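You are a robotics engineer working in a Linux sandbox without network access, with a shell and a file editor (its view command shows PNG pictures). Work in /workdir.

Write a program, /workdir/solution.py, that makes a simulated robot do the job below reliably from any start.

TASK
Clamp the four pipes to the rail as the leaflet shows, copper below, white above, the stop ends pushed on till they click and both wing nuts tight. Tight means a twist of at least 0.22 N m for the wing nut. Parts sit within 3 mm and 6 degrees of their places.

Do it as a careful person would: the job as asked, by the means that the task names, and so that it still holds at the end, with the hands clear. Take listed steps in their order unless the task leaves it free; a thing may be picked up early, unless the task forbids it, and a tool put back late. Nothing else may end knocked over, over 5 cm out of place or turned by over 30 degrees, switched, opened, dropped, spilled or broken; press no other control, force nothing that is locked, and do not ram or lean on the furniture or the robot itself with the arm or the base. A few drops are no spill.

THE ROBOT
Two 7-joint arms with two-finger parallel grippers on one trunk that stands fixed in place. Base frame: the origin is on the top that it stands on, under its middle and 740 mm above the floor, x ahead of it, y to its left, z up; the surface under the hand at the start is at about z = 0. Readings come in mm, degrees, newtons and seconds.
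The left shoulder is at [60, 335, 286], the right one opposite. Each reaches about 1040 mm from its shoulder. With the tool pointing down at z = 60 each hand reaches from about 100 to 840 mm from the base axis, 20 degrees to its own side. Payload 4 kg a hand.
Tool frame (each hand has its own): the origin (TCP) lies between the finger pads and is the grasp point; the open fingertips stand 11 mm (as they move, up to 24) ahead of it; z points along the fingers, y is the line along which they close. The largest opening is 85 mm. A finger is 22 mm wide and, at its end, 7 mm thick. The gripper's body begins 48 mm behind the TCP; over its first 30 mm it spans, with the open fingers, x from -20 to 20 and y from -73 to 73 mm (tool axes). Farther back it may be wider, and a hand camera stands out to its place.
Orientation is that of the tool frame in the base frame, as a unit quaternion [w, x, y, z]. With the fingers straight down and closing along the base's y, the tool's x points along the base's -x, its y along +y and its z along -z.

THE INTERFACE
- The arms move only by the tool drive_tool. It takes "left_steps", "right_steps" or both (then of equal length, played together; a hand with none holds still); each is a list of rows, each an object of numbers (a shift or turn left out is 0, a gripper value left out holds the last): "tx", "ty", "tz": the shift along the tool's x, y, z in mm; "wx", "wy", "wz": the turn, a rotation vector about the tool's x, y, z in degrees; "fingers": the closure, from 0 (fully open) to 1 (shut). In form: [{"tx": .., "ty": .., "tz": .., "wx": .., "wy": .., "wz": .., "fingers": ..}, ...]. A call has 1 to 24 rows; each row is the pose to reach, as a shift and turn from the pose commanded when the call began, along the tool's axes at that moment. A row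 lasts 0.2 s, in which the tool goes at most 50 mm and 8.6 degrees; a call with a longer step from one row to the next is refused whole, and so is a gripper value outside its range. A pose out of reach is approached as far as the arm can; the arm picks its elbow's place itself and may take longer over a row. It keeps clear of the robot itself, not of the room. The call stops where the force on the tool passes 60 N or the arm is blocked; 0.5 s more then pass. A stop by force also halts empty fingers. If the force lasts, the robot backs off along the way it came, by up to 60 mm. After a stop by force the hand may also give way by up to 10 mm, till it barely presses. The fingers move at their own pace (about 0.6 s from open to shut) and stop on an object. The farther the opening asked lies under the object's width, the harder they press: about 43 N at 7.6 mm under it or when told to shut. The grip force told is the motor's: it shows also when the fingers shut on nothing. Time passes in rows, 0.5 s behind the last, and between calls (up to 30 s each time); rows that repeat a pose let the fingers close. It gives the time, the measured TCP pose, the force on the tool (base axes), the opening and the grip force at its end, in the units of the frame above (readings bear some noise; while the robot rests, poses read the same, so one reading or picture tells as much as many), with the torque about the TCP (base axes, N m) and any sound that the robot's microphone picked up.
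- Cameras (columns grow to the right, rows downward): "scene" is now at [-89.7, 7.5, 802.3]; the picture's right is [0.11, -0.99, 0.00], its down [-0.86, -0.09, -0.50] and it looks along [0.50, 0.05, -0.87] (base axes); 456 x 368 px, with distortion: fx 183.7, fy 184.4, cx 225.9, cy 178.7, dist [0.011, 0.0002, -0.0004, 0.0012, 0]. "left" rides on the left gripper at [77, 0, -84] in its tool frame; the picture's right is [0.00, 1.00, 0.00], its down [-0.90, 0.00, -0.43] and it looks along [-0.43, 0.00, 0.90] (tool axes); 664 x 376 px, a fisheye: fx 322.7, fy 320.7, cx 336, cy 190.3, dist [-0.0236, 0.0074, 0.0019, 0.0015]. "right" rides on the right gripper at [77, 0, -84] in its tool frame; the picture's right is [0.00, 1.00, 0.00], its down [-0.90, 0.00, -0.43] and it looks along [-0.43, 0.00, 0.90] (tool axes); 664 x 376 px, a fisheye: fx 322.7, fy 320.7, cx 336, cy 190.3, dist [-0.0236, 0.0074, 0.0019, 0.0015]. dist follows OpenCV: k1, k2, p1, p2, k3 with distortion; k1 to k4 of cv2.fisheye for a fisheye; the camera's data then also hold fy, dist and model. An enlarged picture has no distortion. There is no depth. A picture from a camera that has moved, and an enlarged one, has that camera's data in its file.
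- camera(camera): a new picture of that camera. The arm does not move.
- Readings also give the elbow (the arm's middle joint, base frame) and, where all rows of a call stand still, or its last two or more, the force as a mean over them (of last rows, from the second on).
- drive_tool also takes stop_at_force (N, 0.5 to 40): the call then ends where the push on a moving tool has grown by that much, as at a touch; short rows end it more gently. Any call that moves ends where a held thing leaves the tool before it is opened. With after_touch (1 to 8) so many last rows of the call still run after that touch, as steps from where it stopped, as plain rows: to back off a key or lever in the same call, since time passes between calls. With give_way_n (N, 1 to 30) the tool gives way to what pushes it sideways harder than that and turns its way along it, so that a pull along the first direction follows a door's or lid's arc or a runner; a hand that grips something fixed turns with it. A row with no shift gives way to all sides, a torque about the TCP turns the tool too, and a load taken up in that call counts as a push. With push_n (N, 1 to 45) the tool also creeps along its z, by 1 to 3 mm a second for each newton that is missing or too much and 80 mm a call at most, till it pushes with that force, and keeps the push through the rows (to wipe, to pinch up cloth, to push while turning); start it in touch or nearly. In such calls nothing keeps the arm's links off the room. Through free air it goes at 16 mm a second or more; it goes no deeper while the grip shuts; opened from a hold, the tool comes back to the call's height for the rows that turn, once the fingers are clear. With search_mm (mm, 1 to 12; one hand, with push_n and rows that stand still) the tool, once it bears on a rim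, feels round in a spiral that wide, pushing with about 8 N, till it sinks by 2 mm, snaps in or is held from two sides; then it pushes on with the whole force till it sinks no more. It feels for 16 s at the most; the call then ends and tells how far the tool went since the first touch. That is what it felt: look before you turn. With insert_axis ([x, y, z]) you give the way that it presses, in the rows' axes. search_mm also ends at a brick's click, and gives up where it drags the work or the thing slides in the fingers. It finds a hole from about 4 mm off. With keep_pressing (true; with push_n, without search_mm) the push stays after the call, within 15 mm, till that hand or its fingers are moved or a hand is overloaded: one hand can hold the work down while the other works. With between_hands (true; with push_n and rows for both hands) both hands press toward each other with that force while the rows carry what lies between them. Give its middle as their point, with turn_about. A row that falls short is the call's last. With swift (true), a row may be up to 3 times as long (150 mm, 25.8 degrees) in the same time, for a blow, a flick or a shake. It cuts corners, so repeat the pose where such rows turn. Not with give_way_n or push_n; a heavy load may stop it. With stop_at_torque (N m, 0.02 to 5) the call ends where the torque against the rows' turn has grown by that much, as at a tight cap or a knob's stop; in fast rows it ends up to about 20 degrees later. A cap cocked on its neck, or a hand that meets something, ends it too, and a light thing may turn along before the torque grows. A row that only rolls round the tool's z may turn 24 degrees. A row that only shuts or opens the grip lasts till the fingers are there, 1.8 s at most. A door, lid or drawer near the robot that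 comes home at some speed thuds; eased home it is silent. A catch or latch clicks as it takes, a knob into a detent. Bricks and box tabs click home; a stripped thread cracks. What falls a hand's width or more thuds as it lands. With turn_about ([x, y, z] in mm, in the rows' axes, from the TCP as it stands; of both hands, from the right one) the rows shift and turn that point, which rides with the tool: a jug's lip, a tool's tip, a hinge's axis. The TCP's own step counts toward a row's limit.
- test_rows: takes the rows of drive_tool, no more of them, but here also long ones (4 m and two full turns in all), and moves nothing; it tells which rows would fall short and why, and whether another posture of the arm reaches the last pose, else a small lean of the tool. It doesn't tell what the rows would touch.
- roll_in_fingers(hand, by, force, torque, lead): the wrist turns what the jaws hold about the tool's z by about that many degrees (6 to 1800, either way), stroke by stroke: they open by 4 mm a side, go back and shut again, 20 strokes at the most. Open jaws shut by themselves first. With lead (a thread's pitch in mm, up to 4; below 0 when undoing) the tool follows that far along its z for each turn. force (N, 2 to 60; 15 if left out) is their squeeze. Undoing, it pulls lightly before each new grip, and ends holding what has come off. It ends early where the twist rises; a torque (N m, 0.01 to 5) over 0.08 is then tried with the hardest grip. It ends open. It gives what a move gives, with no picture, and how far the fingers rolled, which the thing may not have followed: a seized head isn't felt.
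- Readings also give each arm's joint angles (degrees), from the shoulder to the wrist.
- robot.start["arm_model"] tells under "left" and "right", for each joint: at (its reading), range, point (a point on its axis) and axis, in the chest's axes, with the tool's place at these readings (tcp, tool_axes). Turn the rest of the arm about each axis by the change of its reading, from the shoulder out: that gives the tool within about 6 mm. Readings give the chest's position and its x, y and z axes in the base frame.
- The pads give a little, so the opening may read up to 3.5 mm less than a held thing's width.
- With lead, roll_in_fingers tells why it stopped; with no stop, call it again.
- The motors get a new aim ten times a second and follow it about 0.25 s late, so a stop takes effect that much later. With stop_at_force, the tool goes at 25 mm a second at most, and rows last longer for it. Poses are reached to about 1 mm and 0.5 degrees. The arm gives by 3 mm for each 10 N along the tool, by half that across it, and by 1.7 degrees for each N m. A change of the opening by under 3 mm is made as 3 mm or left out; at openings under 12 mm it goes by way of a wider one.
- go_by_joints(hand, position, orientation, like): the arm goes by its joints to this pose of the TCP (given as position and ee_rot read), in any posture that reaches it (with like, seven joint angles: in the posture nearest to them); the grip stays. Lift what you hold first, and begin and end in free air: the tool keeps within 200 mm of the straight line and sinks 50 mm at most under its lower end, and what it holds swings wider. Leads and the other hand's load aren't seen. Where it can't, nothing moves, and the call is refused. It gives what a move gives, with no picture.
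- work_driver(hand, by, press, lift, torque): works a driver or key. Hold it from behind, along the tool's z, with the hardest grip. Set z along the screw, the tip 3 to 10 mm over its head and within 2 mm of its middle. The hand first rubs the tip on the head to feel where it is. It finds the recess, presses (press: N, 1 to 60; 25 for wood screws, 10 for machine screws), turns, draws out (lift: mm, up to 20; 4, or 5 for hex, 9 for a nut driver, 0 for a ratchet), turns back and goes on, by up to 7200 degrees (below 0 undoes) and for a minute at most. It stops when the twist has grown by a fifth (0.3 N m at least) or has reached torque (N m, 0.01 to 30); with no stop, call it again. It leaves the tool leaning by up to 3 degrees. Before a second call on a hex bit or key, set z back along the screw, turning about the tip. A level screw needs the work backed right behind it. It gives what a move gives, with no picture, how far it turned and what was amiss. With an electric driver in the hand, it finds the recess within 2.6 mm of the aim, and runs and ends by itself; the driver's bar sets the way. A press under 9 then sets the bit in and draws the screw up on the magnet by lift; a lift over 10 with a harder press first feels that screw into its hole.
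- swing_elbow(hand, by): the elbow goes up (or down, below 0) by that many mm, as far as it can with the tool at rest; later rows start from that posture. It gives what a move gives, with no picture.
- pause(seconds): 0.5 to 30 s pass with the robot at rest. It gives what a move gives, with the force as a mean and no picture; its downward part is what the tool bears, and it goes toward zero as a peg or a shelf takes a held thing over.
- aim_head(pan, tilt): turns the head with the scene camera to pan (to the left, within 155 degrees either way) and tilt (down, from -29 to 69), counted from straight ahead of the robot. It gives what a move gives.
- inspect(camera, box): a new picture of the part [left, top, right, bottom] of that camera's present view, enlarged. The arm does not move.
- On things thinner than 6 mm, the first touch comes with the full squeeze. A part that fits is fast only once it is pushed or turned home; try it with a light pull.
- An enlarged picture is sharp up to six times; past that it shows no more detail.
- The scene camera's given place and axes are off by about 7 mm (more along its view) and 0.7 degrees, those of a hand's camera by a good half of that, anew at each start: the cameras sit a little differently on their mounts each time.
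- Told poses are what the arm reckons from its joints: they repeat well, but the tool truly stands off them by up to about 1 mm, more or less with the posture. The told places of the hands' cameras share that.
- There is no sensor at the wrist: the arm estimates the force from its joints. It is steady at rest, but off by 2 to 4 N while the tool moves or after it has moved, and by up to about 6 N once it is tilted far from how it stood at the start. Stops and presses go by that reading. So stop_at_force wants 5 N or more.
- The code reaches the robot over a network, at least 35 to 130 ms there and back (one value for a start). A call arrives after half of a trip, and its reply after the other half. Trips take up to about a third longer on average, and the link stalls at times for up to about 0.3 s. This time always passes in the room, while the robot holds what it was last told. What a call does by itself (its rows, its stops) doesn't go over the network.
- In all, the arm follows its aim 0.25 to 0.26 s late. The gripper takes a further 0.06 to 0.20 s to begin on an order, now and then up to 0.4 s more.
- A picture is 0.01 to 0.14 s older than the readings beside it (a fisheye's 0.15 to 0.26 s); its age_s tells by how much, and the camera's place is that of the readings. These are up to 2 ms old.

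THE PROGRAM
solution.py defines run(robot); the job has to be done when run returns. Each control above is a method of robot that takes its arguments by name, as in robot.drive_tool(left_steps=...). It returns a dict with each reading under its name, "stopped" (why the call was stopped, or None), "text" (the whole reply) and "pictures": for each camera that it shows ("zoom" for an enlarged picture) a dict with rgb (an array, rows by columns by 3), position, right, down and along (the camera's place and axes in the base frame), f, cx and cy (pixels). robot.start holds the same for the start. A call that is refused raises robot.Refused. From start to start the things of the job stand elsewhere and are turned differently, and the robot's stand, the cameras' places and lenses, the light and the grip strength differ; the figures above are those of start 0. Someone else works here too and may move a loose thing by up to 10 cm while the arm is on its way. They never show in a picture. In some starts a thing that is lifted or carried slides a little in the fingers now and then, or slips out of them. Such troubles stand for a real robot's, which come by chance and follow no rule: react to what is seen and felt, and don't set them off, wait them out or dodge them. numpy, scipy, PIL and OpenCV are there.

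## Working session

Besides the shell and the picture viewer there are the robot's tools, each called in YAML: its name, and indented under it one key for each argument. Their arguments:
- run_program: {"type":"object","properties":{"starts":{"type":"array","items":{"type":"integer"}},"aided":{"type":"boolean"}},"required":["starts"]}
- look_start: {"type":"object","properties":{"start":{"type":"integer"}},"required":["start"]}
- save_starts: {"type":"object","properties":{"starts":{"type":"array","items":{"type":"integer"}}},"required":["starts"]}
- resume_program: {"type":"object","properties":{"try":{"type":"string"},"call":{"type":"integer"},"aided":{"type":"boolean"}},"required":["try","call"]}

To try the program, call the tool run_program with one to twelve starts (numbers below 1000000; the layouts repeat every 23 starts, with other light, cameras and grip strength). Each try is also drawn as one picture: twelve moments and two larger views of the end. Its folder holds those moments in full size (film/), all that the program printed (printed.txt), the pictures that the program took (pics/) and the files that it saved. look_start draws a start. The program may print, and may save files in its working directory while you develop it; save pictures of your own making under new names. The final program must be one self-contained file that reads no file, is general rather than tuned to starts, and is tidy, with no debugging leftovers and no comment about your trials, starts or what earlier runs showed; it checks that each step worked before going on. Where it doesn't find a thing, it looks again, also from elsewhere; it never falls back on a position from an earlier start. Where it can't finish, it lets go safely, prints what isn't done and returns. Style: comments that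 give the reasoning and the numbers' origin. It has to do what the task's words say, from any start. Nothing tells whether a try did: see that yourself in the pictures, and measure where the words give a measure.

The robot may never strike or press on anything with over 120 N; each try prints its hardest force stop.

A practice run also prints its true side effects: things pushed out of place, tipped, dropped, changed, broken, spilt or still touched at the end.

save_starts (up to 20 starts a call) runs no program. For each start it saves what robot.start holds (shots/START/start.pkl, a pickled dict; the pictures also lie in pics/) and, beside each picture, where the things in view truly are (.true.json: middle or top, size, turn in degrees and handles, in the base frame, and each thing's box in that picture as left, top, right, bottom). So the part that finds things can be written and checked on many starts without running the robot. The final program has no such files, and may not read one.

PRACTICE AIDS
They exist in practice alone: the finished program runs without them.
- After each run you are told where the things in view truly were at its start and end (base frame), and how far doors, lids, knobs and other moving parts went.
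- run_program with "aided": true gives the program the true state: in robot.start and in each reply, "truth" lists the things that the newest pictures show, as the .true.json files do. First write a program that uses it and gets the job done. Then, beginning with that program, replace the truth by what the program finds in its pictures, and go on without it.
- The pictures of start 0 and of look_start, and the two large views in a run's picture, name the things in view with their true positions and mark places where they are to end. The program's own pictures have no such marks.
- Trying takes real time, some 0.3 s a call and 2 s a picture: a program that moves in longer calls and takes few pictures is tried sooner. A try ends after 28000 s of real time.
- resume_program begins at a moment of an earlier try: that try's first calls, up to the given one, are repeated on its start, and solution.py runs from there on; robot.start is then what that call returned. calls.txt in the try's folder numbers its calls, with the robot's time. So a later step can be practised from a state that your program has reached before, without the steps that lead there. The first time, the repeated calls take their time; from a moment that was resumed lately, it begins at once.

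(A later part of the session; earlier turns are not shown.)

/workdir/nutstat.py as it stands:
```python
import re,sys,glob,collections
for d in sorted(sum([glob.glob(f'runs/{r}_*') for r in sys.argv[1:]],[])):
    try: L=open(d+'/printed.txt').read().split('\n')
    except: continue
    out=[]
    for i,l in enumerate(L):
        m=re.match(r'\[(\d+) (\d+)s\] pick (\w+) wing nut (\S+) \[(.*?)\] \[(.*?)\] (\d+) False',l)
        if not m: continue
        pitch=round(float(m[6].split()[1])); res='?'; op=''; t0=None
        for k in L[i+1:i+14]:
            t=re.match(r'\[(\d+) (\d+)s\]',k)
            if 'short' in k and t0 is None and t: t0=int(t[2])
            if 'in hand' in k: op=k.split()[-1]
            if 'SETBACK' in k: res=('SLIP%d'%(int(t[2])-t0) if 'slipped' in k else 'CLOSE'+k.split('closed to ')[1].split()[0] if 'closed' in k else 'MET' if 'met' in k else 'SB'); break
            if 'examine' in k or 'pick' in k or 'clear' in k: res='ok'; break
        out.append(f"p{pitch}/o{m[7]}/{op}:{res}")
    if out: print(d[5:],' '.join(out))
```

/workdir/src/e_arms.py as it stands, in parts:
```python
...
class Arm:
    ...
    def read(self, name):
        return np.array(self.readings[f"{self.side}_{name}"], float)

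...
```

```bash
cd /workdir; python nutstat.py 043; for s in 53 54 67 42 63; do echo == $s; grep "SETBACK" runs/043_start$s/printed.txt | cut -c1-120; done; awk '/SAVED 16/{f=1} /SAVED 17/{f=0} f' runs/043_start67/printed.txt | cut -c1-130 | head -24; grep -h "SETBACK" runs/043_start6/printed.txt runs/043_start15/printed.txt | grep -v injected
```

```text
043_start15 p15/o52/42:ok p0/o52/42:ok p0/o52/42:ok p-45/o52/42:ok p0/o42/18:ok p0/o52/42:ok p0/o52/42:ok p45/o52/42:ok p0/o42/18:ok p0/o52/42:ok
043_start42 p0/o41/11:ok p0/o52/42:ok p15/o52/42:ok
043_start53 p15/o52/42:ok p30/o52/42:ok p0/o52/42:ok
043_start54 p0/o41/11:ok p0/o41/18:ok p0/o52/42:ok p15/o52/42:ok
043_start6 p15/o52/42:ok p0/o52/42:ok p15/o52/42:ok p0/o42/18:ok p0/o52/42:ok p0/o38/18:ok p0/o52/42:ok p0/o41/18:ok p0/o52/42:ok p0/o52/42:ok p45/o52/42:ok p-45/o52/42:ok p0/o52/42:ok p0/o52/42:ok p0/o52/42:ok p0/o52/42:ok p0/o52/:SLIP10
043_start63 p-15/o52/42:ok p15/o52/42:ok
043_start67 p0/o62/42:ok p15/o41/11:ok p15/o52/42:ok p0/o52/42:ok
== 53
[121 215s] SETBACK the right hand closed to 0 mm instead of 30
== 54
== 67
[92 177s] SETBACK the right hand closed to 0 mm instead of 30
== 42
== 63
SAVED 16 call 640 cpu 171 wall 1316
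[643 1105s] examine wing nut 0.95 [  3.26   0.    -1.2   -0.     0.36 -17.84]
[643 1105s] pick right wing nut 11.86 [657.28 -43.25  29.71] [-269.63   15.25] 52 False
[649 1118s]   short 1.24 [-0.5  0.8  1.4]
[652 1122s] set down 3.02 [615.    0.    8.3] [-240.  -60.]
[655 1130s] in hand wing nut 0.95 [-0.82 -0.4   0.87  0.   -0.71 -0.  ] 42
[657 1136s]   short 1.12 [ 1.1 -1.6 -1.8]
[663 1145s] examine wing nut 0.96 [ 0.22  4.56 -0.   -0.   -0.   -3.25]
[663 1145s] pick right wing nut 2.3 [613.43   4.28  27.18] [-160.38    0.  ] 38 True
[667 1152s]   short 0.11 [-0.1  0.4 -0.2]
[673 1158s] in hand wing nut 0.89 [ 0.06 -0.33 -0.47  0.   -0.29  0.  ] 18
[677 1166s]   touch [0. 0.] 0.92 144.3 [ 2.2 -2.   0.1]
[680 1172s]   pull 142.8 142.8 [ 0.7  0.1 -4.8] [-0.17  0.03  0.07]
[687 1184s]   stroke 0.0 94.8 3.2 3.69 16 [ 0.8 -2.1  0.9] [-0.32  0.2   0.11]
[693 1194s]   stroke 0.0 97.4 2.9 3.08 16 [ 0.2 -2.7 -1.6] [-0.27  0.6  -0.12]
[699 1206s]   stroke 0.0 98.0 2.5 2.45 16 [-0.7 -2.8  1.2] [0.01 0.22 0.07]
[705 1216s]   stroke 0.0 98.3 1.7 1.83 16 [-1.  -3.9 -0.2] [-0.03  0.1   0.17]
[711 1230s]   stroke 0.0 41.3 1.0 1.2 17 [ 0.9 -5.6 -0.4] [0.11 0.08 0.06]
[717 1243s]   stroke 0.0 34.9 0.5 0.61 16 [ 1.6 -3.1  0.9] [-0.19  0.45  0.  ]
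[723 1256s]   stroke 0.0 29.2 -0.3 -0.0 16 [ 1.1 -4.5  1.3] [ 0.01  0.3  -0.04]
[729 1270s]   stroke 0.0 23.9 -0.7 -0.62 17 [ 1.4 -3.1  2. ] [0.07 0.3  0.26]
[735 1284s]   stroke 0.0 22.6 -1.5 -1.24 17 [-0.3 -3.7  2.1] [0.06 0.28 0.09]
[741 1297s]   stroke 0.0 23.8 -2.3 -1.86 17 [ 0.  -1.9  3.5] [-0.02  0.18  0.09]
[746 1308s]   stroke 128.54 144.1 -1.8 -2.04 17 [ 0.4 -0.3 -0.5] [ 0.04  0.21 -0.2 ]
[858 1442s] SETBACK the wing nut slipped out of the left hand
```

```bash
cd /workdir && cat > nutend.py <<'E'
import re,glob,sys
for d in sorted(sum([glob.glob(f'runs/{r}_*') for r in sys.argv[1:]],[])):
    L=open(d+'/printed.txt').read().split('\n'); out=[]
    for i,l in enumerate(L):
        if ' touch [' in l:
            w=l.split(']')[2].split(); inh=[k for k in L[i-3:i] if 'in hand' in k]
            st=[k for k in L[i:i+22] if 'stroke' in k]; 
            j=next((n for n,k in enumerate(st) if float(k.split()[3])>1),None)
            if j is not None: out.append(f"short {w[0]} h {w[1]} inh {inh[0].split('[')[2].split(']')[0].split()[2] if inh else ''} n {j} end {st[j].split()[5]} {st[j].split()[6]}")
    print(d[5:],' | '.join(out))
E
python nutend.py 038 041 043
```

```text
038_start17 short -1.07 h 144.2 inh -0.09 n 10 end 0.1 0.2
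038_start18 short -0.78 h 144.4 inh 0.38 n 10 end 2.4 0.68 | short -0.06 h 144.8 inh 0.33 n 10 end 0.1 0.0
038_start19 
038_start20 short -0.34 h 144.9 inh 0.77 n 10 end 0.0 0.2 | short -0.59 h 144.3 inh -0.17 n 10 end 0.3 0.18
038_start21 short 0.52 h 145.1 inh 0.98 n 10 end -0.2 -0.85
038_start22 short -0.9 h 144.1 inh -0.33 n 10 end 0.1 0.04 | short -0.44 h 144.5 inh -0.37 n 10 end 0.6 -0.04
038_start37 short -0.24 h 144.5 inh 0.19 n 10 end 0.7 0.41 | short -0.04 h 144.4 inh -0.07 n 10 end -0.7 0.03
041_start15 
041_start27 short -0.33 h 144.6 inh -0.12 n 10 end 1.2 -0.21 | short -0.93 h 144.0 inh -0.66 n 10 end 0.7 0.15
041_start30 
041_start31 short -0.52 h 144.6 inh -0.04 n 10 end -0.6 -0.53
041_start40 short -0.21 h 144.7 inh 0.28 n 10 end 0.2 -0.02 | short -0.36 h 144.5 inh -0.1 n 10 end -0.6 0.03
041_start44 short -0.48 h 144.5 inh 0.05 n 10 end -0.1 0.35 | short 0.16 h 144.2 inh -0.29 n 10 end -0.8 -0.0
041_start6 
043_start15 
043_start42 short -1.13 h 144.6 inh -0.12 n 10 end 0.5 0.51 | short -0.43 h 144.7 inh -0.08 n 10 end 0.2 0.31
043_start53 short -0.74 h 144.5 inh -1.14 n 10 end 1.1 0.43 | short -0.94 h 144.3 inh -0.94 n 10 end -0.0 0.55
043_start54 short -1.31 h 144.3 inh -0.33 n 10 end -0.2 0.09 | short 0.76 h 144.2 inh -0.64 n 10 end -0.9 -1.1
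043_start6 
043_start63 short -0.71 h 144.6 inh -0.89 n 10 end 0.1 -0.18 | short -0.52 h 144.1 inh -0.46 n 10 end -0.2 0.42
043_start67 short 0.92 h 144.3 inh -0.47 n 10 end -1.8 -2.04 | short -0.46 h 144.6 inh -0.16 n 10 end 0.1 0.12
```

```bash
cd /workdir && cat build.sh && wc -l src/*.py && cat src/i_steps.py
```

```text
#!/bin/sh
# build.sh [extra file appended]
cd /workdir; cat src/*.py $1 > solution.py; python -m py_compile solution.py && wc -l solution.py
   109 src/a_head.py
   295 src/b_models.py
   172 src/c_vision.py
   193 src/d_maps.py
   112 src/d_stray.py
   323 src/e_arms.py
   121 src/f_table.py
   219 src/g_plans.py
   160 src/h_job.py
   550 src/i_steps.py
  2254 total
    # ---- taking and leaving parts

    def look_about(self, arm, point):
        """Bring the list of loose parts up to date round a point."""
        bearing = arm.bearing(point)
        lookouts = [arm.lookout(point * (1, 1, 0), bearing + roll, pitch, 330)
                    for roll in range(60, 301, 60) for pitch in (-20, 0, 20)]
        with contextlib.suppress(OutOfReach):
            self.go_to_any(arm, lookouts)
        self.table.note(self.view(arm.look(), arm.fingers))

    def look_for_stray(self, kind, point):
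        """Look from all round a point for a part that has fallen onto something."""
        arm, sightings = min(self.arms, key=lambda arm: gap(arm.aim, shift(*point))[0]), []
        point = np.r_[point[:2], 40]
        for roll in (60, 180, 300, 120, 240):
            with contextlib.suppress(OutOfReach):
                if len(sightings) < 3:
                    self.go_to_any(arm, [arm.lookout(point, arm.bearing(point) + roll, pitch, 320) for pitch in (0, 12)])
                    picture = arm.look_at(Body(Model([post(FALL, 0, 1)]), shift(*point)), 30)
                    sightings.append(Sighting(picture, kind, self.table.top, self.table.things() + [(arm.fingers, "dark")]))
                    keep_sighting(kind, point, picture, self.table.things() + [(arm.fingers, "dark")])
        part = find_stray(kind, sightings, point) if len(sightings) > 1 else None
        if part:
            self.table.loose = [other for other in self.table.loose
                                if other.trust > CERTAIN or not part.overlaps(other)] + [part]

    def recover(self, kind):
        """Search for as long as a part of this kind is missing: where it went astray, all over the
        table, and on the rail."""
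        self.searches += len(self.table.missing([kind]))
        if self.searches > MOST_SEARCHES:
            raise Hopeless(f"no {kind.name} is in sight and within reach")
        if self.table.missing([kind]) and kind in self.mishaps:
            self.look_for_stray(kind, self.mishaps[kind])
        self.search([FIRST_LOOKS] + MORE_LOOKS, [kind])
        if self.table.missing([kind]):
            self.look_for_stray(kind, self.table.rail[:3, 3])

    def examine(self, arm, part):
        """Measure a part from close by. If it isn't as expected, see what is there instead."""
        picture, screens = arm.look_at(part.body, 15), [arm.fingers] + ROBOT_BODIES
        fit = best_fit(picture, part.kind, [part.pose] + part.guesses, screens, 8)
        if fit.support < 0.75 and part.kind in SMALL:
            fit = best_fit(picture, part.kind, [fit.pose] + [pose(part.pose[:3, 3] * (1, 1, 0), Z * yaw) @ rest
                                                             for rest in part.kind.rests for yaw in (0, 30, 60)], screens, 15)
        log("examine", part.kind.name, fit.support, twist(inverse(part.pose) @ fit.pose), fit=fit)
        if fit.support > 0.6:
            part.pose, part.trust, part.guesses = fit.pose, 1.0, []
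            return True
        self.table.loose.remove(part)
        self.look_about(arm, part.pose[:3, 3])
        # If it seems from afar to be just there again, it doesn't lie flat, or it is something else.
        doubles = [other for other in self.table.loose if other.kind is part.kind and other.trust < 1
                   and gap(other.pose, part.pose)[0] < 12]
        self.table.loose = [other for other in self.table.loose if other not in doubles]
        if part.trust > SURE and self.table.missing([part.kind]):
            self.look_for_stray(part.kind, part.pose[:3, 3])
        return False

    def approach(self, plan):
        """Go to where the part is seen well: over the grasp, or for a pipe higher up and crosswise."""
        arm, place = plan.arm, plan.part.pose
        try:
            if plan.part.kind.model is PIPE_MODEL:
                self.go_to_any(arm, [arm.lookout(place[:3, 3], heading(place[:3, 0]) + turn, pitch, 250)
                                     for turn in (-90, 90) for pitch in (-15, 10)])
            else:
                self.travel(arm, raised(plan.grasp, HOVER), then=[plan.grasp])
        except OutOfReach:
            self.planner.barred.append((arm, plan.grasp))
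            return False
        return True

    def take(self, plan, goal, fitters):
        """Measure a plan's part, plan again, and pick it up. Returns the new plan if the part is ready to
        be fitted; one that had to be tipped or moved is set down again."""
        arm, part = plan.arm, plan.part
        if part.stray or self.approach(plan) and self.examine(arm, part):
            plan = self.planner.choose([part], goal, fitters)
            if plan and plan.arm is arm and self.pick(plan):
                if plan.placement is not None:
                    return plan
                self.set_down(arm, plan.last_pitch, goal, fitters)
        return None

    def fetch(self, kind, goal, fitters):
        """Take a part in a grasp that suits its place."""
        for _ in range(16):
            plan = self.planner.choose([part for part in self.table.loose if part.kind is kind], goal, fitters)
            if plan is None:
                self.table.loose = [part for part in self.table.loose if part.kind is not kind]
                self.planner.barred = []
                self.recover(kind)
            elif plan := self.take(plan, goal, fitters):
                return plan
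        raise Setback(f"no {kind.name} could be got ready")

    def clear_workspace(self):
        """Move away the loose parts that lie too near the rail, while they can still be got at."""
        for _ in range(8):
            for part in self.table.loose:
                goal = next((goal for kind, goal in STEPS[len(self.table.fitted):] if kind is part.kind), None)
                plan = goal is not None and self.planner.must_move(part, goal) and self.planner.choose([part], goal, ())
                if plan and (part.stray or len(self.table.fitted) >= 2):    # the lowest clamps are in nobody's way
                    log("clear", part.kind.name, (inverse(self.table.rail) @ part.pose)[:3, 3])
                    self.take(plan, goal, ())
                    break
            else:
                return

    def pick(self, plan):
        arm, part = plan.arm, plan.part
        log("pick", arm.side, part.kind.name, plan.cost, plan.grasp[:3, 3], np.array(yaw_and_pitch(plan.grasp)), plan.opening, plan.placement is not None)
        self.handled, hover = part.kind, raised(plan.grasp, HOVER)
        try:
            self.travel(arm, hover, then=[plan.grasp, raised(plan.grasp, 70)], opening=plan.opening)
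        except OutOfReach:
            self.planner.barred.append((arm, plan.grasp))
            return False
        arm.move([raised(plan.grasp, 55)])
        if is_shallow(plan):
            # The fingertips find what it lies on, and rise by a little more than they sink as they close.
            sinking = lowest(plan.grasp, plan.opening) - lowest(plan.grasp, plan.width)
            short = arm.feel(raised(plan.grasp, -sinking - 0.5), beyond=3, force=5)
            arm.move([at_height(arm.aim, arm.pose[2, 3] + sinking + 0.3)])
        else:
            short = arm.feel(plan.grasp, force=8)
        log("  short", short, arm.read("wrist_force"))
        self.table.loose.remove(part)
        self.planner.barred.append((arm, plan.grasp))   # if it fails, the next try is to differ
        if short > 2.5:
            raise Setback(f"the {arm.side} hand met something on its way to the {part.kind.name}")
        if part.kind is NUT:    # fingers that snap shut may flick it away
            arm.grip(plan.width - 3)
        arm.close_on(plan.width)
        self.planner.barred.pop()
        arm.load, arm.pitch = Part(part.kind, plan.hold), yaw_and_pitch(plan.grasp)[1]
        arm.rise()
        return True

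    def check_load(self, arm):
        """Measure how the part sits in the hand. It can only slide and turn in the plane of the pads."""
        load = arm.load
        picture = arm.look_at(Body(load.kind.model, arm.pose @ load.pose), 15)
        tool = picture.told @ inverse(arm.mount)
        body, about = Body(load.kind.model, tool @ load.pose), tool @ shift(z=12)
        along = FIXED if body.model is PIPE_MODEL else 6    # a pipe's ends are out of sight
        # The search also goes a little sideways, by as much as the camera's calibration may be off.
        trials = grid(span(along, along / 4) if along > 1 else [0], span(1.6, 0.8), span(6, 1.5), [0], span(12, 3), [0])
        fits = [Fit(picture, *body, about, [along / 2, 1, 3, FIXED, 5, FIXED], [arm.fingers], choice)
                for choice in (None, trials)]
        fit = fits[int(fits[1].support > fits[0].support + 0.03)]
        log("in hand", load.kind.name, fit.support, fit.change, arm.opening, fit=fit)
        if fit.support < 0.4:
            raise Setback(f"the {load.kind.name} has shifted in the {arm.side} hand")
        change, sight = fit.change * (1, 0, 1, 0, 1, 0), unit((load.pose - arm.mount)[:3, 3] * (1, 0, 1))
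        # Only its size tells how far the part is from the camera, and that is good to about 2 percent.
        if abs(change[:3] @ sight) < 2.5:
            change[:3] -= sight * (change[:3] @ sight)
        load.pose = inverse(tool) @ fit.placed(change)

    def set_down(self, arm, pitch, goal=None, fitters=()):
        """Put the load on a free spot of the table."""
        for _ in range(4):
            plan = self.planner.parking(arm, pitch, goal, fitters)
            if plan is None:
                break
            log("set down", plan.cost, plan.part.pose[:3, 3], np.array(yaw_and_pitch(plan.grasp)))
            try:
                self.travel(arm, raised(plan.grasp, HOVER), then=[plan.grasp])
            except OutOfReach:
                self.planner.barred.append((arm, plan.grasp))
                continue
            try:
                self.check_load(arm)
                doubt = 8
            except Setback:
                doubt = 40
            target = plan.grasp @ plan.hold @ inverse(arm.load.pose)
            target = raised(target, max(-lowest(target, arm.width), 0))
            arm.move([raised(target, 50)])
            short = arm.feel(target, beyond=5, force=5)
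            log("  short", short, arm.read("wrist_force"))
            if short < doubt:
                self.table.loose.append(plan.part)
                arm.leave(plan.opening)
                return
            arm.move([raised(target, HOVER)])
            self.table.note(self.view(arm.look(), arm.fingers))
            self.planner.barred.append((arm, plan.grasp))
        raise Setback("there is no room to set a part down")

    # ---- fitting parts

    def bring(self, plan, place):
        """Carry the load to over its place, and return the tool's pose that puts it there."""
        arm = plan.arm
        target = place @ inverse(arm.load.pose)
        try:
            self.travel(arm, raised(target, self.under_studs(arm, place) + 22), then=[target])
        except OutOfReach:
            self.planner.barred.append((arm, target))
            raise
        self.check_load(arm)
        return place @ inverse(arm.load.pose)

    def under_studs(self, arm, place):
        """How far the load's bottom is below the studs' tips, once it is in its place."""
        return arm.rail[2, 3] + STUD_TOP - apply(place, arm.load.kind.model.points)[:, 2].min()

    def place_of(self, plan):
        """Where the load is to be, as the arm reckons it. A pipe or stop end keeps its roll."""
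        return plan.arm.rail @ plan.placement

    def seat(self, arm, target):
        """Lower the load till it bears, and leave it. That has to be at the right height, but for
        the few millimetres that it may have slid in the fingers."""
        short = arm.feel(target, beyond=4)
        log("  seat", short, arm.read("wrist_force"))
        if not -3.5 < short < 7.5:
            raise Setback(f"the {arm.load.kind.name} came to rest {short:.0f} mm off its height")
        arm.leave(room(target, arm.width, self.table.assembly(arm.rail), (12, 8))[1])

    def thread(self, plan):
        """Put a clamp or a cover over its stud. If it lands on the stud's tip, try round about."""
        arm, place = plan.arm, self.place_of(plan)
        self.bring(plan, place)
        height = self.under_studs(arm, place)
        for nudge in NUDGES:
            target = shift(*nudge) @ place @ inverse(arm.load.pose)
            arm.move([raised(target, height + 6)])
            short = arm.feel(raised(target, height - 6), slow=10)
            log("  entry", nudge, short, arm.read("wrist_force"))
            if short < 2:
                # Fingertips that reach past a cover meet the clamp below; it drops the rest of the way.
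                floor = arm.rail[2, 3] + STUD_TOP - height
                return self.seat(arm, raised(target, max(floor - lowest(target, arm.width), 0)))
            arm.move([raised(arm.aim, 8)])
            self.check_load(arm)
        raise Setback(f"the {arm.load.kind.name} doesn't go over the stud")

    def lay(self, plan):
        """Lay a pipe in its grooves. If it is tilted a little, they right it as it is let go."""
        target = self.bring(plan, self.place_of(plan))
        plan.arm.move([raised(target, 25)])
        self.seat(plan.arm, target)

    def regrip(self, arm, grasp, kind, alone=True, margin=10):
        """Grip a part that is on the rail."""
        width = kind.widths[1]
        self.travel(arm, raised(grasp, HOVER), then=[grasp], alone=alone, opening=width + margin)
        arm.move([raised(grasp, 40)])
        if arm.feel(grasp, force=8) > 2.5:
            raise Setback(f"the {arm.side} hand met something on its way to the {kind.name}")
        arm.close_on(width)

    def hold(self, pipe, alone):
        """Grip a pipe in the clamps. 30 mm off its middle and leaning by 8 degrees, the hand is
        clear of both the nearer stud and the hand at the stop end."""
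        grasp = self.holder.rail @ pipe.pose @ tool_pose((-30, 0, 0), 0, 8) @ shift(z=PIPE_RADIUS - 1.5 - tip(22))
        self.regrip(self.holder, grasp, pipe.kind, alone)

    def release(self, pipe, grasp):
        """Slide a held pipe along its grooves to its place, and let go."""
        self.holder.move([shift(*-pipe.pose[0, 3] * self.holder.rail[:3, 0]) @ grasp] * 2)
        pipe.pose[0, 3] = 0
        self.holder.leave(32)

    def pipe_for(self, goal):
        return next(part for part in self.table.fitted if part.kind.model is PIPE_MODEL
                    and np.allclose(part.pose[1:3, 3], goal[1:3, 3]))
< truncated lines 288-289 >
...lf, plan):
        """Bring a stop end's mouth over its pipe, which the other hand holds, and push it home."""
        arm, pipe = plan.arm, self.pipe_for(plan.placement)
        # Its mouth begins 5 mm before the pipe's end, and it goes on by 22 mm.
        place = arm.rail @ shift(pipe.pose[0, 3] + 27) @ plan.placement
        self.bring(plan, place)
        self.hold(pipe, alone=False)
        for nudge in NUDGES:
            self.check_load(arm)
            start = shift(*arm.rail[:3, 1:3] @ nudge) @ place @ inverse(arm.load.pose)
            if gap(arm.aim, start)[0] > 40:
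                arm.move([raised(start, 40)])
                if arm.feel(start, force=8) > 2:
                    raise Setback("something is in the stop end's way")
            arm.move([start])
            short = arm.feel(shift(*-11 * arm.rail[:3, 0]) @ start, slow=11)
            log("  mouth", nudge, short, arm.read("wrist_force"))
            if short < 3:
                return self.push_home(pipe)
            arm.move([start])
        raise Setback("the stop end doesn't go over the pipe")

    def push_home(self, pipe):
        """Push till the click; push fits take up to 45 N. The arms give by about 5 mm and a degree
        for 10 N, so each step also makes up for what they have given."""
        arm, holder, way = self.pusher, self.holder, -self.pusher.rail[:3, 0]
        # A wrist joint bears 9 N m, or 30 N at the fingers. With the elbow aside, two of them share the load.
        arm.swing_elbow(-70)
        goals, grasp, arm.load = {hand: hand.pose for hand in self.arms}, holder.aim, None
        for _ in range(24):
            goals[arm] = shift(*way * (way @ (arm.pose - goals[arm])[:3, 3] + 4)) @ goals[arm]
            reply = self.drive_both({hand: blend(hand.pose, goal, 0.75) @ inverse(hand.pose) @ hand.aim
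                                     for hand, goal in goals.items()})
            push, self.fast = -way @ arm.read("wrist_force"), "snap" in str(reply.get("heard"))
            log("  push", way @ (arm.pose - holder.pose)[:3, 3], push, way @ holder.read("wrist_force"), twist(inverse(goals[arm]) @ arm.pose), twist(inverse(goals[holder]) @ holder.pose), reply.get("heard"), reply["stopped"])
            if self.fast or push > 50 or reply["stopped"] or arm.opening < 20:
                break
        self.fast |= "snap" in str(self.drive_both({hand: hand.pose for hand in self.arms}).get("heard"))
        arm.leave(38)
        self.release(pipe, grasp)
        if not self.fast:
            raise Setback("the stop end didn't click")

    def drive_both(self, goals):
        reply = self.arms[0].call("drive_tool", **{f"{arm.side}_steps": [arm.row(goal)] * 2 for arm, goal in goals.items()})
        for arm, goal in goals.items():
            arm.aim = arm.pose if reply["stopped"] else goal
        return reply

    def turn(self, arm, axis, angle, lead=0.0, step=22.0, **options):
        """Turn the hand clockwise about an upright axis, following a thread. Returns the angle turned."""
        turned, about = 0.0, shift(*axis)
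        for size in np.diff(np.linspace(0, angle, int(abs(angle) / min(170, 22 * step)) + 2)):
            def after(part):
                return shift(z=-lead * part / 360) @ about @ spin(Z, -part) @ inverse(about) @ arm.aim

            rows = [arm.row(after(part)) for part in np.linspace(0, size, int(abs(size) / step) + 2)[1:]]
            reply = arm.call("drive_tool", **{f"{arm.side}_steps": rows + rows[-1:]}, **options)
            size -= wrap(heading(arm.pose[:3, 0]) - heading(after(size)[:3, 0])) if reply["stopped"] else 0
            arm.aim, turned = after(size), turned + size
            if reply["stopped"]:
                break
        arm.mind_load()
        return turned

    def screw_on(self, plan):
        """Start a wing nut on its stud, and then turn it down."""
        arm, place = plan.arm, self.place_of(plan)
        seated = self.bring(plan, place)[2, 3]
        meeting = seated + self.under_studs(arm, place)     # the hand's height as the nut meets the stud
        for nudge in NUDGES[:7]:
            axis = place[:2, 3] + nudge
            arm.move([shift(*(axis - (arm.aim @ arm.load.pose)[:2, 3])) @ at_height(arm.aim, meeting + 8)])
            self.turn(arm, axis, arm.roll - 330)
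            short = arm.feel(at_height(arm.aim, meeting), slow=5, beyond=4, force=5)
            arm.drive([at_height(arm.aim, arm.pose[2, 3] - 1.2)])
            log("  touch", nudge, short, arm.pose[2, 3], arm.read("wrist_force"))
            self.turn(arm, axis, 300, LEAD)
            # A nut that has taken the thread holds the hand back from rising.
            height = arm.pose[2, 3]
            arm.drive([at_height(arm.aim, height + 3)])
            log("  pull", height, arm.pose[2, 3], arm.read("wrist_force"), arm.read("moment"))
            if arm.pose[2, 3] < height + 1.3:
                arm.load = None
                arm.drive([at_height(arm.aim, height)])
                return self.tighten(arm, axis, seated + short + 0.5)    # the stud's tip enters by 0.5 mm
        raise Setback("the wing nut doesn't take the thread")

    def tighten(self, arm, axis, seated):
        """Turn a nut in strokes of half a turn till it is tight; the hand is then at the height `seated`."""
        idle = [0]      # what the twist reads while the nut runs free
        while arm.aim[2, 3] > seated - 2:
            if arm.roll < 168:
                arm.grip(56)    # the wings span 42 mm
                self.turn(arm, axis, -180)
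                arm.close_on(NUT.widths[1])
            stroke, near = min(arm.roll - 12, 180), arm.aim[2, 3] < seated + 2
            stroke -= self.turn(arm, axis, stroke, LEAD, 9 if near else 22, stop_at_torque=0.5)
            log("  stroke", stroke, arm.roll, arm.pose[2, 3] - seated, arm.aim[2, 3] - seated, arm.opening, arm.read("wrist_force"), arm.read("moment"))
            twists = [arm.read("moment")[2]]
            idle += twists if stroke < 1 and arm.aim[2, 3] > seated + 0.7 else []
            while stroke > 1:
                stroke -= self.turn(arm, axis, min(4, stroke), LEAD)
                twists.append(arm.read("moment")[2])
                log("    ", stroke, arm.read("moment"), np.mean(idle))
                if np.mean(twists[-2:]) - np.mean(idle) > TIGHT:
                    if arm.aim[2, 3] > seated + 2.5:
                        raise Setback("the wing nut is stuck above its seat")
                    self.fast = True
                    return arm.leave(56)
        raise Setback("the wing nut doesn't get tight")

    # ---- checking and mending

    def overlook(self):
        """Bring either hand to where its camera sees the whole rail, and return its arm."""
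        for arm in (self.nearest, self.other(self.nearest)):
            point, yaw = apply(arm.rail, (0, 0, 40)), heading(arm.rail[:3, 0])
            with contextlib.suppress(OutOfReach):
                self.go_to_any(arm, [arm.lookout(point, yaw + turn, pitch, 300) for turn in (-90, 90) for pitch in (0, -15)])
                return arm
        raise Hopeless("neither hand can get over the rail")

    def review(self, kind, goal):
        """See how a part sits on the rail, measured in one picture with the rail itself, and add it to the
        fitted parts if it is there. From above, heights are hard to see; they are felt as a part is put on."""
        arm = self.overlook()
        picture = arm.look_at(Body(RAIL.model, arm.rail), 60)
        rail = Fit(picture, RAIL.model, arm.rail, arm.rail, [1.5, 1.5, 0.5, FIXED, FIXED, 0.3],
                   self.table.assembly(arm.rail)[1:] + [arm.fingers, Body(kind.model, arm.rail @ goal)]).pose

        def measure(part):
            places, screens = [rail @ part.pose], self.table.assembly(rail, part) + [arm.fingers]
            if part.kind is NUT:    # it may stand at any height and turn of its thread
                places = [places[0] @ spin(Z, yaw) for yaw in range(0, 180, 15)]
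                slack, trials = [0.7, 0.7, 6, FIXED, FIXED, 10], grid([0], [0], range(0, 9, 2), [0], [0], span(6, 3))
            elif part.kind.is_round:
                slack, trials = [15, 1, FIXED, FIXED, FIXED, 0.3], grid(span(30, 1), [0], [0], [0], [0], [0])
            else:
                slack, trials = [1, 1, 0.3, 0.3, 0.3, 10], grid([0], [0], [0], [0], [0], span(20, 2))
            fit = max((Fit(picture, part.kind.model, place, pose(place[:3, 3], rail[:3, :3]), slack, screens, trials)
                       for place in places), key=lambda fit: fit.support)
            # The part below may have much the same outline, but not the same colour.
            colours = sort_colours(picture, picture.project(apply(fit.pose, part.kind.model.core))[None])
            log("review", part.kind.name, fit.support, colours[part.kind.colours[0]].mean(), fit.change, fit=fit)
            if fit.support < (0.3 if part.kind is NUT else 0.4) or colours[part.kind.colours[0]].mean() < 0.4:
                return False
            seen = inverse(rail) @ fit.pose
            part.pose = shift(seen[0, 3] - part.pose[0, 3]) @ part.pose if part.kind.is_round else seen
            return True

        part = Part(kind, goal)
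        if measure(part):
            self.table.fitted.append(part)
        if kind is STOP_END:
            measure(self.pipe_for(goal))
        return part if part in self.table.fitted else None

    def in_place(self, part, goal):
        """Within half of what the task allows. A bare pipe is centred anyway after its stop end is on."""
        if part.kind.is_round:
            return abs(self.pipe_for(goal).pose[0, 3]) < (1.5 if part.kind is STOP_END else 5)
        return gap(part.pose, goal)[1] < 3

    def straighten(self, part, goal):
        """Slide a pipe to the middle. A clamp or a cover turns on its stud as the fingers close on it."""
        if part.kind.is_round:
            self.hold(self.pipe_for(goal), alone=True)
            return self.release(self.pipe_for(goal), self.holder.aim)
        self.table.fitted.remove(part)
        arm = self.nearest
        self.regrip(arm, self.grasp_on_rail(arm, part.kind, goal), part.kind, margin=20)
        arm.leave(part.kind.widths[1] + 10)

    def grasp_on_rail(self, arm, kind, place):
        grasps = [(cost, raised(level(arm.rail @ place) @ relative, 1)) for cost, relative, suits in plain_grasps(kind) if suits]
        return min(grasps, key=lambda pair: pair[0] + self.planner.strain(arm, pair[1])
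                   + room(pair[1], kind.widths[1], self.table.assembly(arm.rail), (12,))[0])[1]

    def fasten(self, part, goal):
        """Go on with a nut or a stop end that is on, but not yet fast."""
        self.table.fitted.remove(part)
        arm = self.nearest if part.kind is NUT else self.pusher
        grasp = self.grasp_on_rail(arm, part.kind, part.pose)
        if part.kind is NUT:
            self.regrip(arm, grasp, NUT, margin=38)
            self.tighten(arm, (arm.rail @ goal)[:2, 3], grasp[2, 3] + goal[2, 3] - part.pose[2, 3])
        else:
            self.travel(arm, raised(grasp, HOVER), then=[grasp], opening=38)
            self.hold(self.pipe_for(goal), alone=False)
            self.regrip(arm, grasp, STOP_END, alone=False)
            self.push_home(self.pipe_for(goal))

    def let_go(self):
        """After a setback, free the hands and lift them. A load is set down on a free spot,
        or failing that on whatever is below it."""
        for arm in sorted(self.arms, key=lambda arm: arm.load is not None):
            with contextlib.suppress(Setback):
                if not arm.load:
                    arm.grip(min(max(arm.opening, arm.width) + 10, WIDE_OPEN))
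                arm.drive([raised(arm.aim, np.clip(HOVER + 90 - arm.aim[2, 3], 0, HOVER + 20))])
                if arm.load:
                    self.set_down(arm, arm.pitch)
            with contextlib.suppress(Setback):
                if arm.load:
                    arm.feel(at_height(arm.aim, 20))
                    arm.leave(arm.width + 10)

    def regroup(self):
        """After a setback, see what has become of the place where it happened."""
        arm = min(self.arms, key=lambda arm: arm.aim[2, 3])
        spot = self.mishaps[self.handled] = arm.aim[:3, 3]
        self.let_go()
        self.look_about(arm, spot)

    def fit(self, kind, goal):
        """Carry out one step, and go on trying till it is seen to be done."""
        part = None
        for _ in range(10):
            try:
                if part is None:
                    self.fast = kind not in (STOP_END, NUT)
                    self.clear_workspace()
                    plan = self.fetch(kind, goal, [self.pusher] if kind is STOP_END else self.arms)
                    {STOP_END: self.push_on, NUT: self.screw_on, COPPER: self.lay, WHITE: self.lay}.get(kind, self.thread)(plan)
                elif self.fast:
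                    self.straighten(part, goal)
                else:
                    self.fasten(part, goal)
            except Setback as setback:
                print(f"Setback: {setback}.")
                log("SETBACK", setback)
                self.regroup()
            if kind is NUT and self.fast:   # grey on a grey cover, it is better felt than seen
                return self.table.fitted.append(Part(kind, goal))
            self.table.fitted = [other for other in self.table.fitted if other is not part]
            part = self.review(kind, goal)
            if part is None:
                self.recover(self.handled or kind)
            elif self.fast and self.in_place(part, goal):
                return
        raise Hopeless(f"the {kind.name} couldn't be fitted")

    @property
    def nearest(self):
        return min(self.arms, key=lambda arm: gap(arm.aim, self.table.rail)[0])

    @property
    def pusher(self):
        """The arm toward which the rail's arrow points."""
        return max(self.arms, key=lambda arm: arm.chain.shoulder @ self.table.rail[:3, 0])

    @property
    def holder(self):
        return self.other(self.pusher)


LEAD = 1.25     # of the studs' M8 thread
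TIGHT = 0.46    # N m; the 0.22 that is asked, and 2.5 times the noise in a mean of two readings
# Where to try next if a part misses its stud or pipe; the holes leave about a millimetre of play.
NUDGES = [np.zeros(2)] + [radius * np.array([np.cos(angle), np.sin(angle)])
                          for radius, count in ((1.3, 6), (2.6, 12)) for angle in np.arange(count) * 2 * np.pi / count]


def run(robot):
    job, done = Job(robot), 0
    try:
        job.survey()
        for kind, goal in STEPS:
            job.fit(kind, goal)
            done += 1
    except (Setback, Hopeless, robot.Refused) as reason:
        print(f"Giving up: {reason}. Not fitted: {', '.join(kind.name for kind, _ in STEPS[done:])}.")
        job.let_go()
    for arm in job.arms:
        with contextlib.suppress(Setback):
            job.park(arm)
```

```bash
cd /workdir && cat src/g_plans.py
```

```text
# ---------------------------------------------------------------------------- planning

# `hold` is the part's pose in the tool's frame. `placement` is its place in the rail's frame, or None
# if it is only to be set down elsewhere, with the hand at `last_pitch`.
Plan = namedtuple("Plan", "cost arm part grasp hold width placement last_pitch opening", defaults=[None])
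PITCHES = (0, -15, 15, -30, 30)
PITCH_RANGE = (-60, 45)     # beyond it, the back of the hand or its camera meets the table


def tippings(kind):
    """Pairs of the hand's pitch as it takes a part, and the turn by which it then tips it. A nut rights
    itself from a tilt of up to 49 degrees, so the hand may leave the last 35 of a turn to it."""
    return [(45, 90), (-45, -90)] + [(15, 90), (0, 90), (-15, -90), (45, 125), (-45, -125)] * (kind is NUT)


def same_way_up(first, second):
    return first[2, :3] @ second[2, :3] > 0.9


def placements(kind, place, goal):
    """The poses that count as the goal and that a part can be brought into without tipping it."""
    return [goal @ twin for twin in kind.twins if same_way_up(goal @ twin, place)]


def on_wings(kind, width):
    """Whether a grip is from one wing tip of a nut to the other."""
    return kind is NUT and width == NUT.widths[0]


def grasp_at(point, yaw, pitch, dip, width):
    """The tool's pose with the pads on a point, and their lowest corners `dip` below it.
    Leaning fingers reach further on; at 45 degrees these corners lie right under the point."""
    fingertips = tool_pose((pitch / 6.5, 0, PAD * abs(np.sin(np.radians(pitch))) - dip), 0, pitch)
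    return pose(point, Z * yaw) @ fingertips @ shift(z=-tip(width))


def plain_grasps(kind):
    """Grasps across a part's width, in its level frame, each with a cost for being off the middle or
    shallow, and whether the part can be fitted in it. A stop end is pushed on with the camera over its
    mouth and the wrist not leaning toward the other hand; a nut is turned about the tool's axis."""
    for facing, offset, pitch, dip in itertools.product((0, 180), kind.offsets, PITCHES, kind.dips):
        yield (abs(offset) / 25 + abs(pitch) / 15 + kind.dips[0] - dip,
               grasp_at(offset * X, facing, pitch, dip, kind.widths[1]),
               {STOP_END: facing == 0 and pitch <= 0, NUT: pitch == 0}.get(kind, True))


def lifting_grasps(kind, place):
    """Grasps just to move a part, however it lies, with their costs, holds, widths, and the part's breadth
    between the fingers. These close level, and so turn the part square to their pads."""
    for axis, width in kind.widths.items():
        for roll in range(0, 180 if kind.is_round and axis else 1, 15):
            part = place @ spin(X, roll)
            slope, across = abs(part[2, axis]), unit(part[:3, axis] * (1, 1, 0))
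            if slope > (0.14 if kind.is_round else 0.72):
                continue
            square = pose(part[:3, 3], Rotation.align_vectors([across], [part[:3, axis]])[0].as_matrix() @ part[:3, :3])
            breadth = max(round(np.ptp(apply(part, kind.model.points) @ across)), width)
            for facing, offset, pitch, dip in itertools.product((-90, 90), kind.offsets, range(-45, 46, 15), (8, 5, 1.5, 0)):
                # Leaning pads have to go deeper. Gripped near its lower end, a steep part would meet the palm.
                if abs(pitch) <= 10 * dip and offset * part[2, 0] > -12:
                    grasp = grasp_at(apply(part, offset * X), heading(across) + facing, pitch, dip, width)
                    cost = abs(offset) / 25 + abs(pitch) / 15 + (8 - dip) / 2 + slope * (50 if on_wings(kind, width) else 5)
                    yield cost, grasp, inverse(grasp) @ square, width, breadth


def tipping_grasps(kind, place, moves):
    """Grasps of a part that lies the wrong way up, for some pairs of a pitch and a turn; with their costs,
    holds and widths, the hand's last pitch, and the part's pose afterward. The pads' corners stay inside
    the part's present bottom and the face that comes to lie below."""
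    stands_round = kind.is_round and abs(place[2, 0]) > 0.7
    for roll, (axis, width), facing, (pitch, turn) in itertools.product(
            range(0, 180 if stands_round else 1, 30), kind.widths.items(), (-90, 90), moves):
        part, way = place @ spin(X, roll), np.sign(turn)
        frame = pose(part[:3, 3], Z * (heading(part[:3, axis]) + facing))
        after, slope = frame @ spin(Y, turn) @ inverse(frame) @ part, abs(part[2, axis])
        if slope < 0.45 and any(placements(kind, after, rest) for rest in kind.rests):
            x, _, z = apply(inverse(frame) @ part, kind.model.points).T
            contact = apply(inverse(frame) @ part, WING_EDGE * on_wings(kind, width))[0]
            sin, cos = PAD * np.abs([np.sin(np.radians(pitch)), np.cos(np.radians(pitch))])
            ahead = way * min((way * x).max() - cos - 1.3, way * contact + abs(pitch) / 6.5)
            # A rolled nut creeps out from between level pads, so the hand rolls with it, though only by
            # so much that the lower finger still gets the low wing. A leaning pad's corner would miss that.
            lean = 0.6 * np.degrees(np.arcsin(part[2, axis])) * np.sign(part[:3, axis] @ frame[:3, 1])
            grasp = frame @ spin(X, lean) @ tool_pose((ahead, 0, 0), 0, pitch) @ shift(z=-tip(width))
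            depth = max(part[2, 3] + z.min() + 0.6, part[2, 3] - 8.5 - sin) - lowest(grasp, width)
            grasp = shift(*frame[:3, :3] @ spin(X, lean)[:3, 2] * depth / np.cos(np.radians(lean))) @ grasp
            cost = abs(pitch - turn - np.clip(pitch - turn, *PITCH_RANGE)) / 15 + slope * abs(pitch)
            yield cost, grasp, inverse(grasp) @ part, width, pitch - turn, after


def turns_needed(kind, place, goal, most=2):
    if placements(kind, place, goal):
        return 0
    grasps = tipping_grasps(kind, place, [move for move in tippings(kind) if abs(move[0]) == 45]) if most else ()
    return 1 + min((turns_needed(kind, after, goal, most - 1) for *_, after in grasps), default=np.inf)


def room(tool, width, bodies, margins=(20, 12, 8)):
    """What it costs to bring the open hand down to a pose, and the opening that suits it best."""
    options = []
    for margin in margins:
        points = Body(hand_model(width + margin), tool).points
        least = min(clearance(points + height * Z, bodies) for height in (0, 20, 50, HOVER))
        options.append(((max(9 - least, 0) / 4) ** 2 + (margins[0] - margin) / 8 if least > 2 else np.inf, width + margin))
        if least > 9:
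            break
    return min(options)


def is_shallow(plan):
    """Whether the fingertips have to go right down to what the part lies on: for a cover, which is
    thin, and for a nut's wings, one of which may lie on the table."""
    height = lowest(plan.grasp, plan.width)
    if plan.part.kind is COVER:
        return height > plan.part.pose[2, 3] - 3
    return on_wings(plan.part.kind, plan.width) and height < 1.5


def cheapest(candidates, complete):
    """The best of some plans whose costs can only grow when they are worked out in full."""
    best = None
    for candidate in sorted(candidates, key=lambda candidate: candidate.cost):
        if candidate.cost >= (best.cost if best else np.inf):
            break
        candidate = complete(candidate)
        if candidate.cost < (best.cost if best else np.inf):
            best = candidate
    return best


class Planner:
    """Chooses arms, grasps and places to set things down."""

    def __init__(self, table, arms):
        self.table, self.arms = table, arms
        self.barred = []    # pairs of an arm and a pose that it turned out not to reach

    def strain(self, arm, tool):
        if any(arm is other and np.less(gap(tool, place), (12, 10)).all() for other, place in self.barred):
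            return np.inf
        return max(arm.chain.cost(tool), arm.chain.cost(raised(tool, HOVER)))

    def options(self, part, goal, fitters):
        """Ways to take a part: to fit it, to tip it toward the right way up, or to move it where it is handier."""
        kind, turns = part.kind, 0 if part.stray else min(turns_needed(part.kind, part.pose, goal), 3)
        # Two turns are seldom needed, so first look at a part that may lie otherwise than it seemed.
        base = 6 * turns - 4 * (turns > 1 and bool(part.guesses)) + 12 * (part.trust < SURE)
        lifts = list(lifting_grasps(kind, part.pose))
        for arm in self.arms:
            def plan(cost, grasp, hold, width, placement, last_pitch, breadth=None):
                cost += base + self.strain(arm, grasp) + gap(arm.aim, grasp)[0] / 400
                return Plan(cost if lowest(grasp, width) > 0 else np.inf,
                            arm, part, grasp, hold, width, placement, last_pitch, breadth or width)

            for cost, relative, suits in plain_grasps(kind) if turns == 0 and not part.stray else ():
                grasp = level(part.pose) @ relative
                hold = inverse(grasp) @ part.pose
                for placement in placements(kind, part.pose, goal) if suits and arm in fitters else ():
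                    target = arm.rail @ placement @ inverse(hold)
                    yield plan(cost + self.strain(arm, target), grasp, hold, kind.widths[1], placement, None)
            for cost, grasp, hold, width, pitch, after in tipping_grasps(kind, part.pose, tippings(kind)) if turns else ():
                if turns_needed(kind, after, goal, 1) < turns:
                    yield plan(cost + 0.5 * (arm not in fitters), grasp, hold, width, None, pitch)
            for cost, grasp, hold, width, breadth in lifts:
                yield plan(cost + 12 * (not part.stray), grasp, hold, width, None, yaw_and_pitch(grasp)[1], breadth)

    def choose(self, parts, goal, fitters):
        """The best plan for getting one of these parts to the goal, or None."""
        def complete(plan):
            bodies = self.table.bodies(plan.part, SURE)     # a doubtful find is left to the hand's sense of touch
            grasp = raised(plan.grasp, 4 * (is_shallow(plan) and plan.part.kind is COVER))
            cost, opening = room(grasp, plan.opening, bodies, (10,) if is_shallow(plan) else (20, 12, 8))
            if plan.placement is None and clearance(Body(finger_model(plan.width), grasp).points, bodies) < 1:
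                cost = np.inf
            if plan.placement is not None and cost < np.inf:
                cost += room(self.table.rail @ plan.placement @ inverse(plan.hold), plan.width, bodies, (12, 8))[0]
            return plan._replace(cost=plan.cost + cost, opening=opening)

        return cheapest([plan for part in parts for plan in self.options(part, goal, fitters)], complete)

    def must_move(self, part, goal):
        """Whether a part has fallen, is in the way, or will be shut in by the assembly as that grows."""
        bodies, plans = self.table.finished + ROBOT_BODIES, self.options(part, goal, ())
        doubt = 10 if part.kind in SMALL and part.trust < 1 else 1     # in the place of a part seen from afar
        return part.stray or clearance(part.body.points, [self.table.workspace]) < doubt or (
            gap(part.pose, self.table.rail)[0] < 280
            and not any(room(plan.grasp, plan.width, bodies)[0] < 2 for plan in plans if plan.cost < np.inf))

    def parking(self, arm, pitch, goal, fitters):
        """The best way for a hand at this pitch to set its load down, with the next grasp in mind."""
        kind, hold, bodies = arm.load.kind, arm.load.pose, self.table.bodies() + self.table.finished
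        # However the part has turned between the pads, it is to lie square on the table.
        held = tool_pose((0, 0, 0), 0, pitch) @ hold
        axis = np.abs(held[2, :3]).argmax()
        pitch -= np.degrees(np.cross(held[:3, axis] * np.sign(held[2, axis]), Z)[1])

        def on_table(pitch):
            turn = (tool_pose((0, 0, 0), 0, pitch) @ hold)[:3, :3]
            return pose(-Z * (kind.model.points @ turn[2]).min(), turn)

        lying, tool = on_table(pitch), on_table(np.clip(pitch, *PITCH_RANGE)) @ inverse(hold)
        candidates = []
        for (cost, spot), yaw in itertools.product(self.table.free_spots(arm.aim[:2, 3]), range(0, 360, 30)):
            place = pose([*spot, 0], Z * yaw)
            candidates.append(Plan(cost + self.strain(arm, place @ tool) + gap(arm.aim, place @ tool)[1] / 200, arm,
                                   Part(kind, place @ lying), place @ tool, hold, arm.width, None, pitch))

        def complete(plan):
            cost, opening = room(plan.grasp, plan.width, bodies, (16, 10))
            if clearance(plan.part.body.points, bodies + [self.table.workspace]) < 10 or not self.table.holds(plan.part):
                cost = np.inf
            if cost < np.inf and goal is not None:
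                later = self.choose([plan.part], goal, fitters)
                cost += min(later.cost if later else np.inf, 30) / 2
            return plan._replace(cost=plan.cost + cost, opening=opening)

        return cheapest(sorted(candidates, key=lambda plan: plan.cost)[:24], complete)
```

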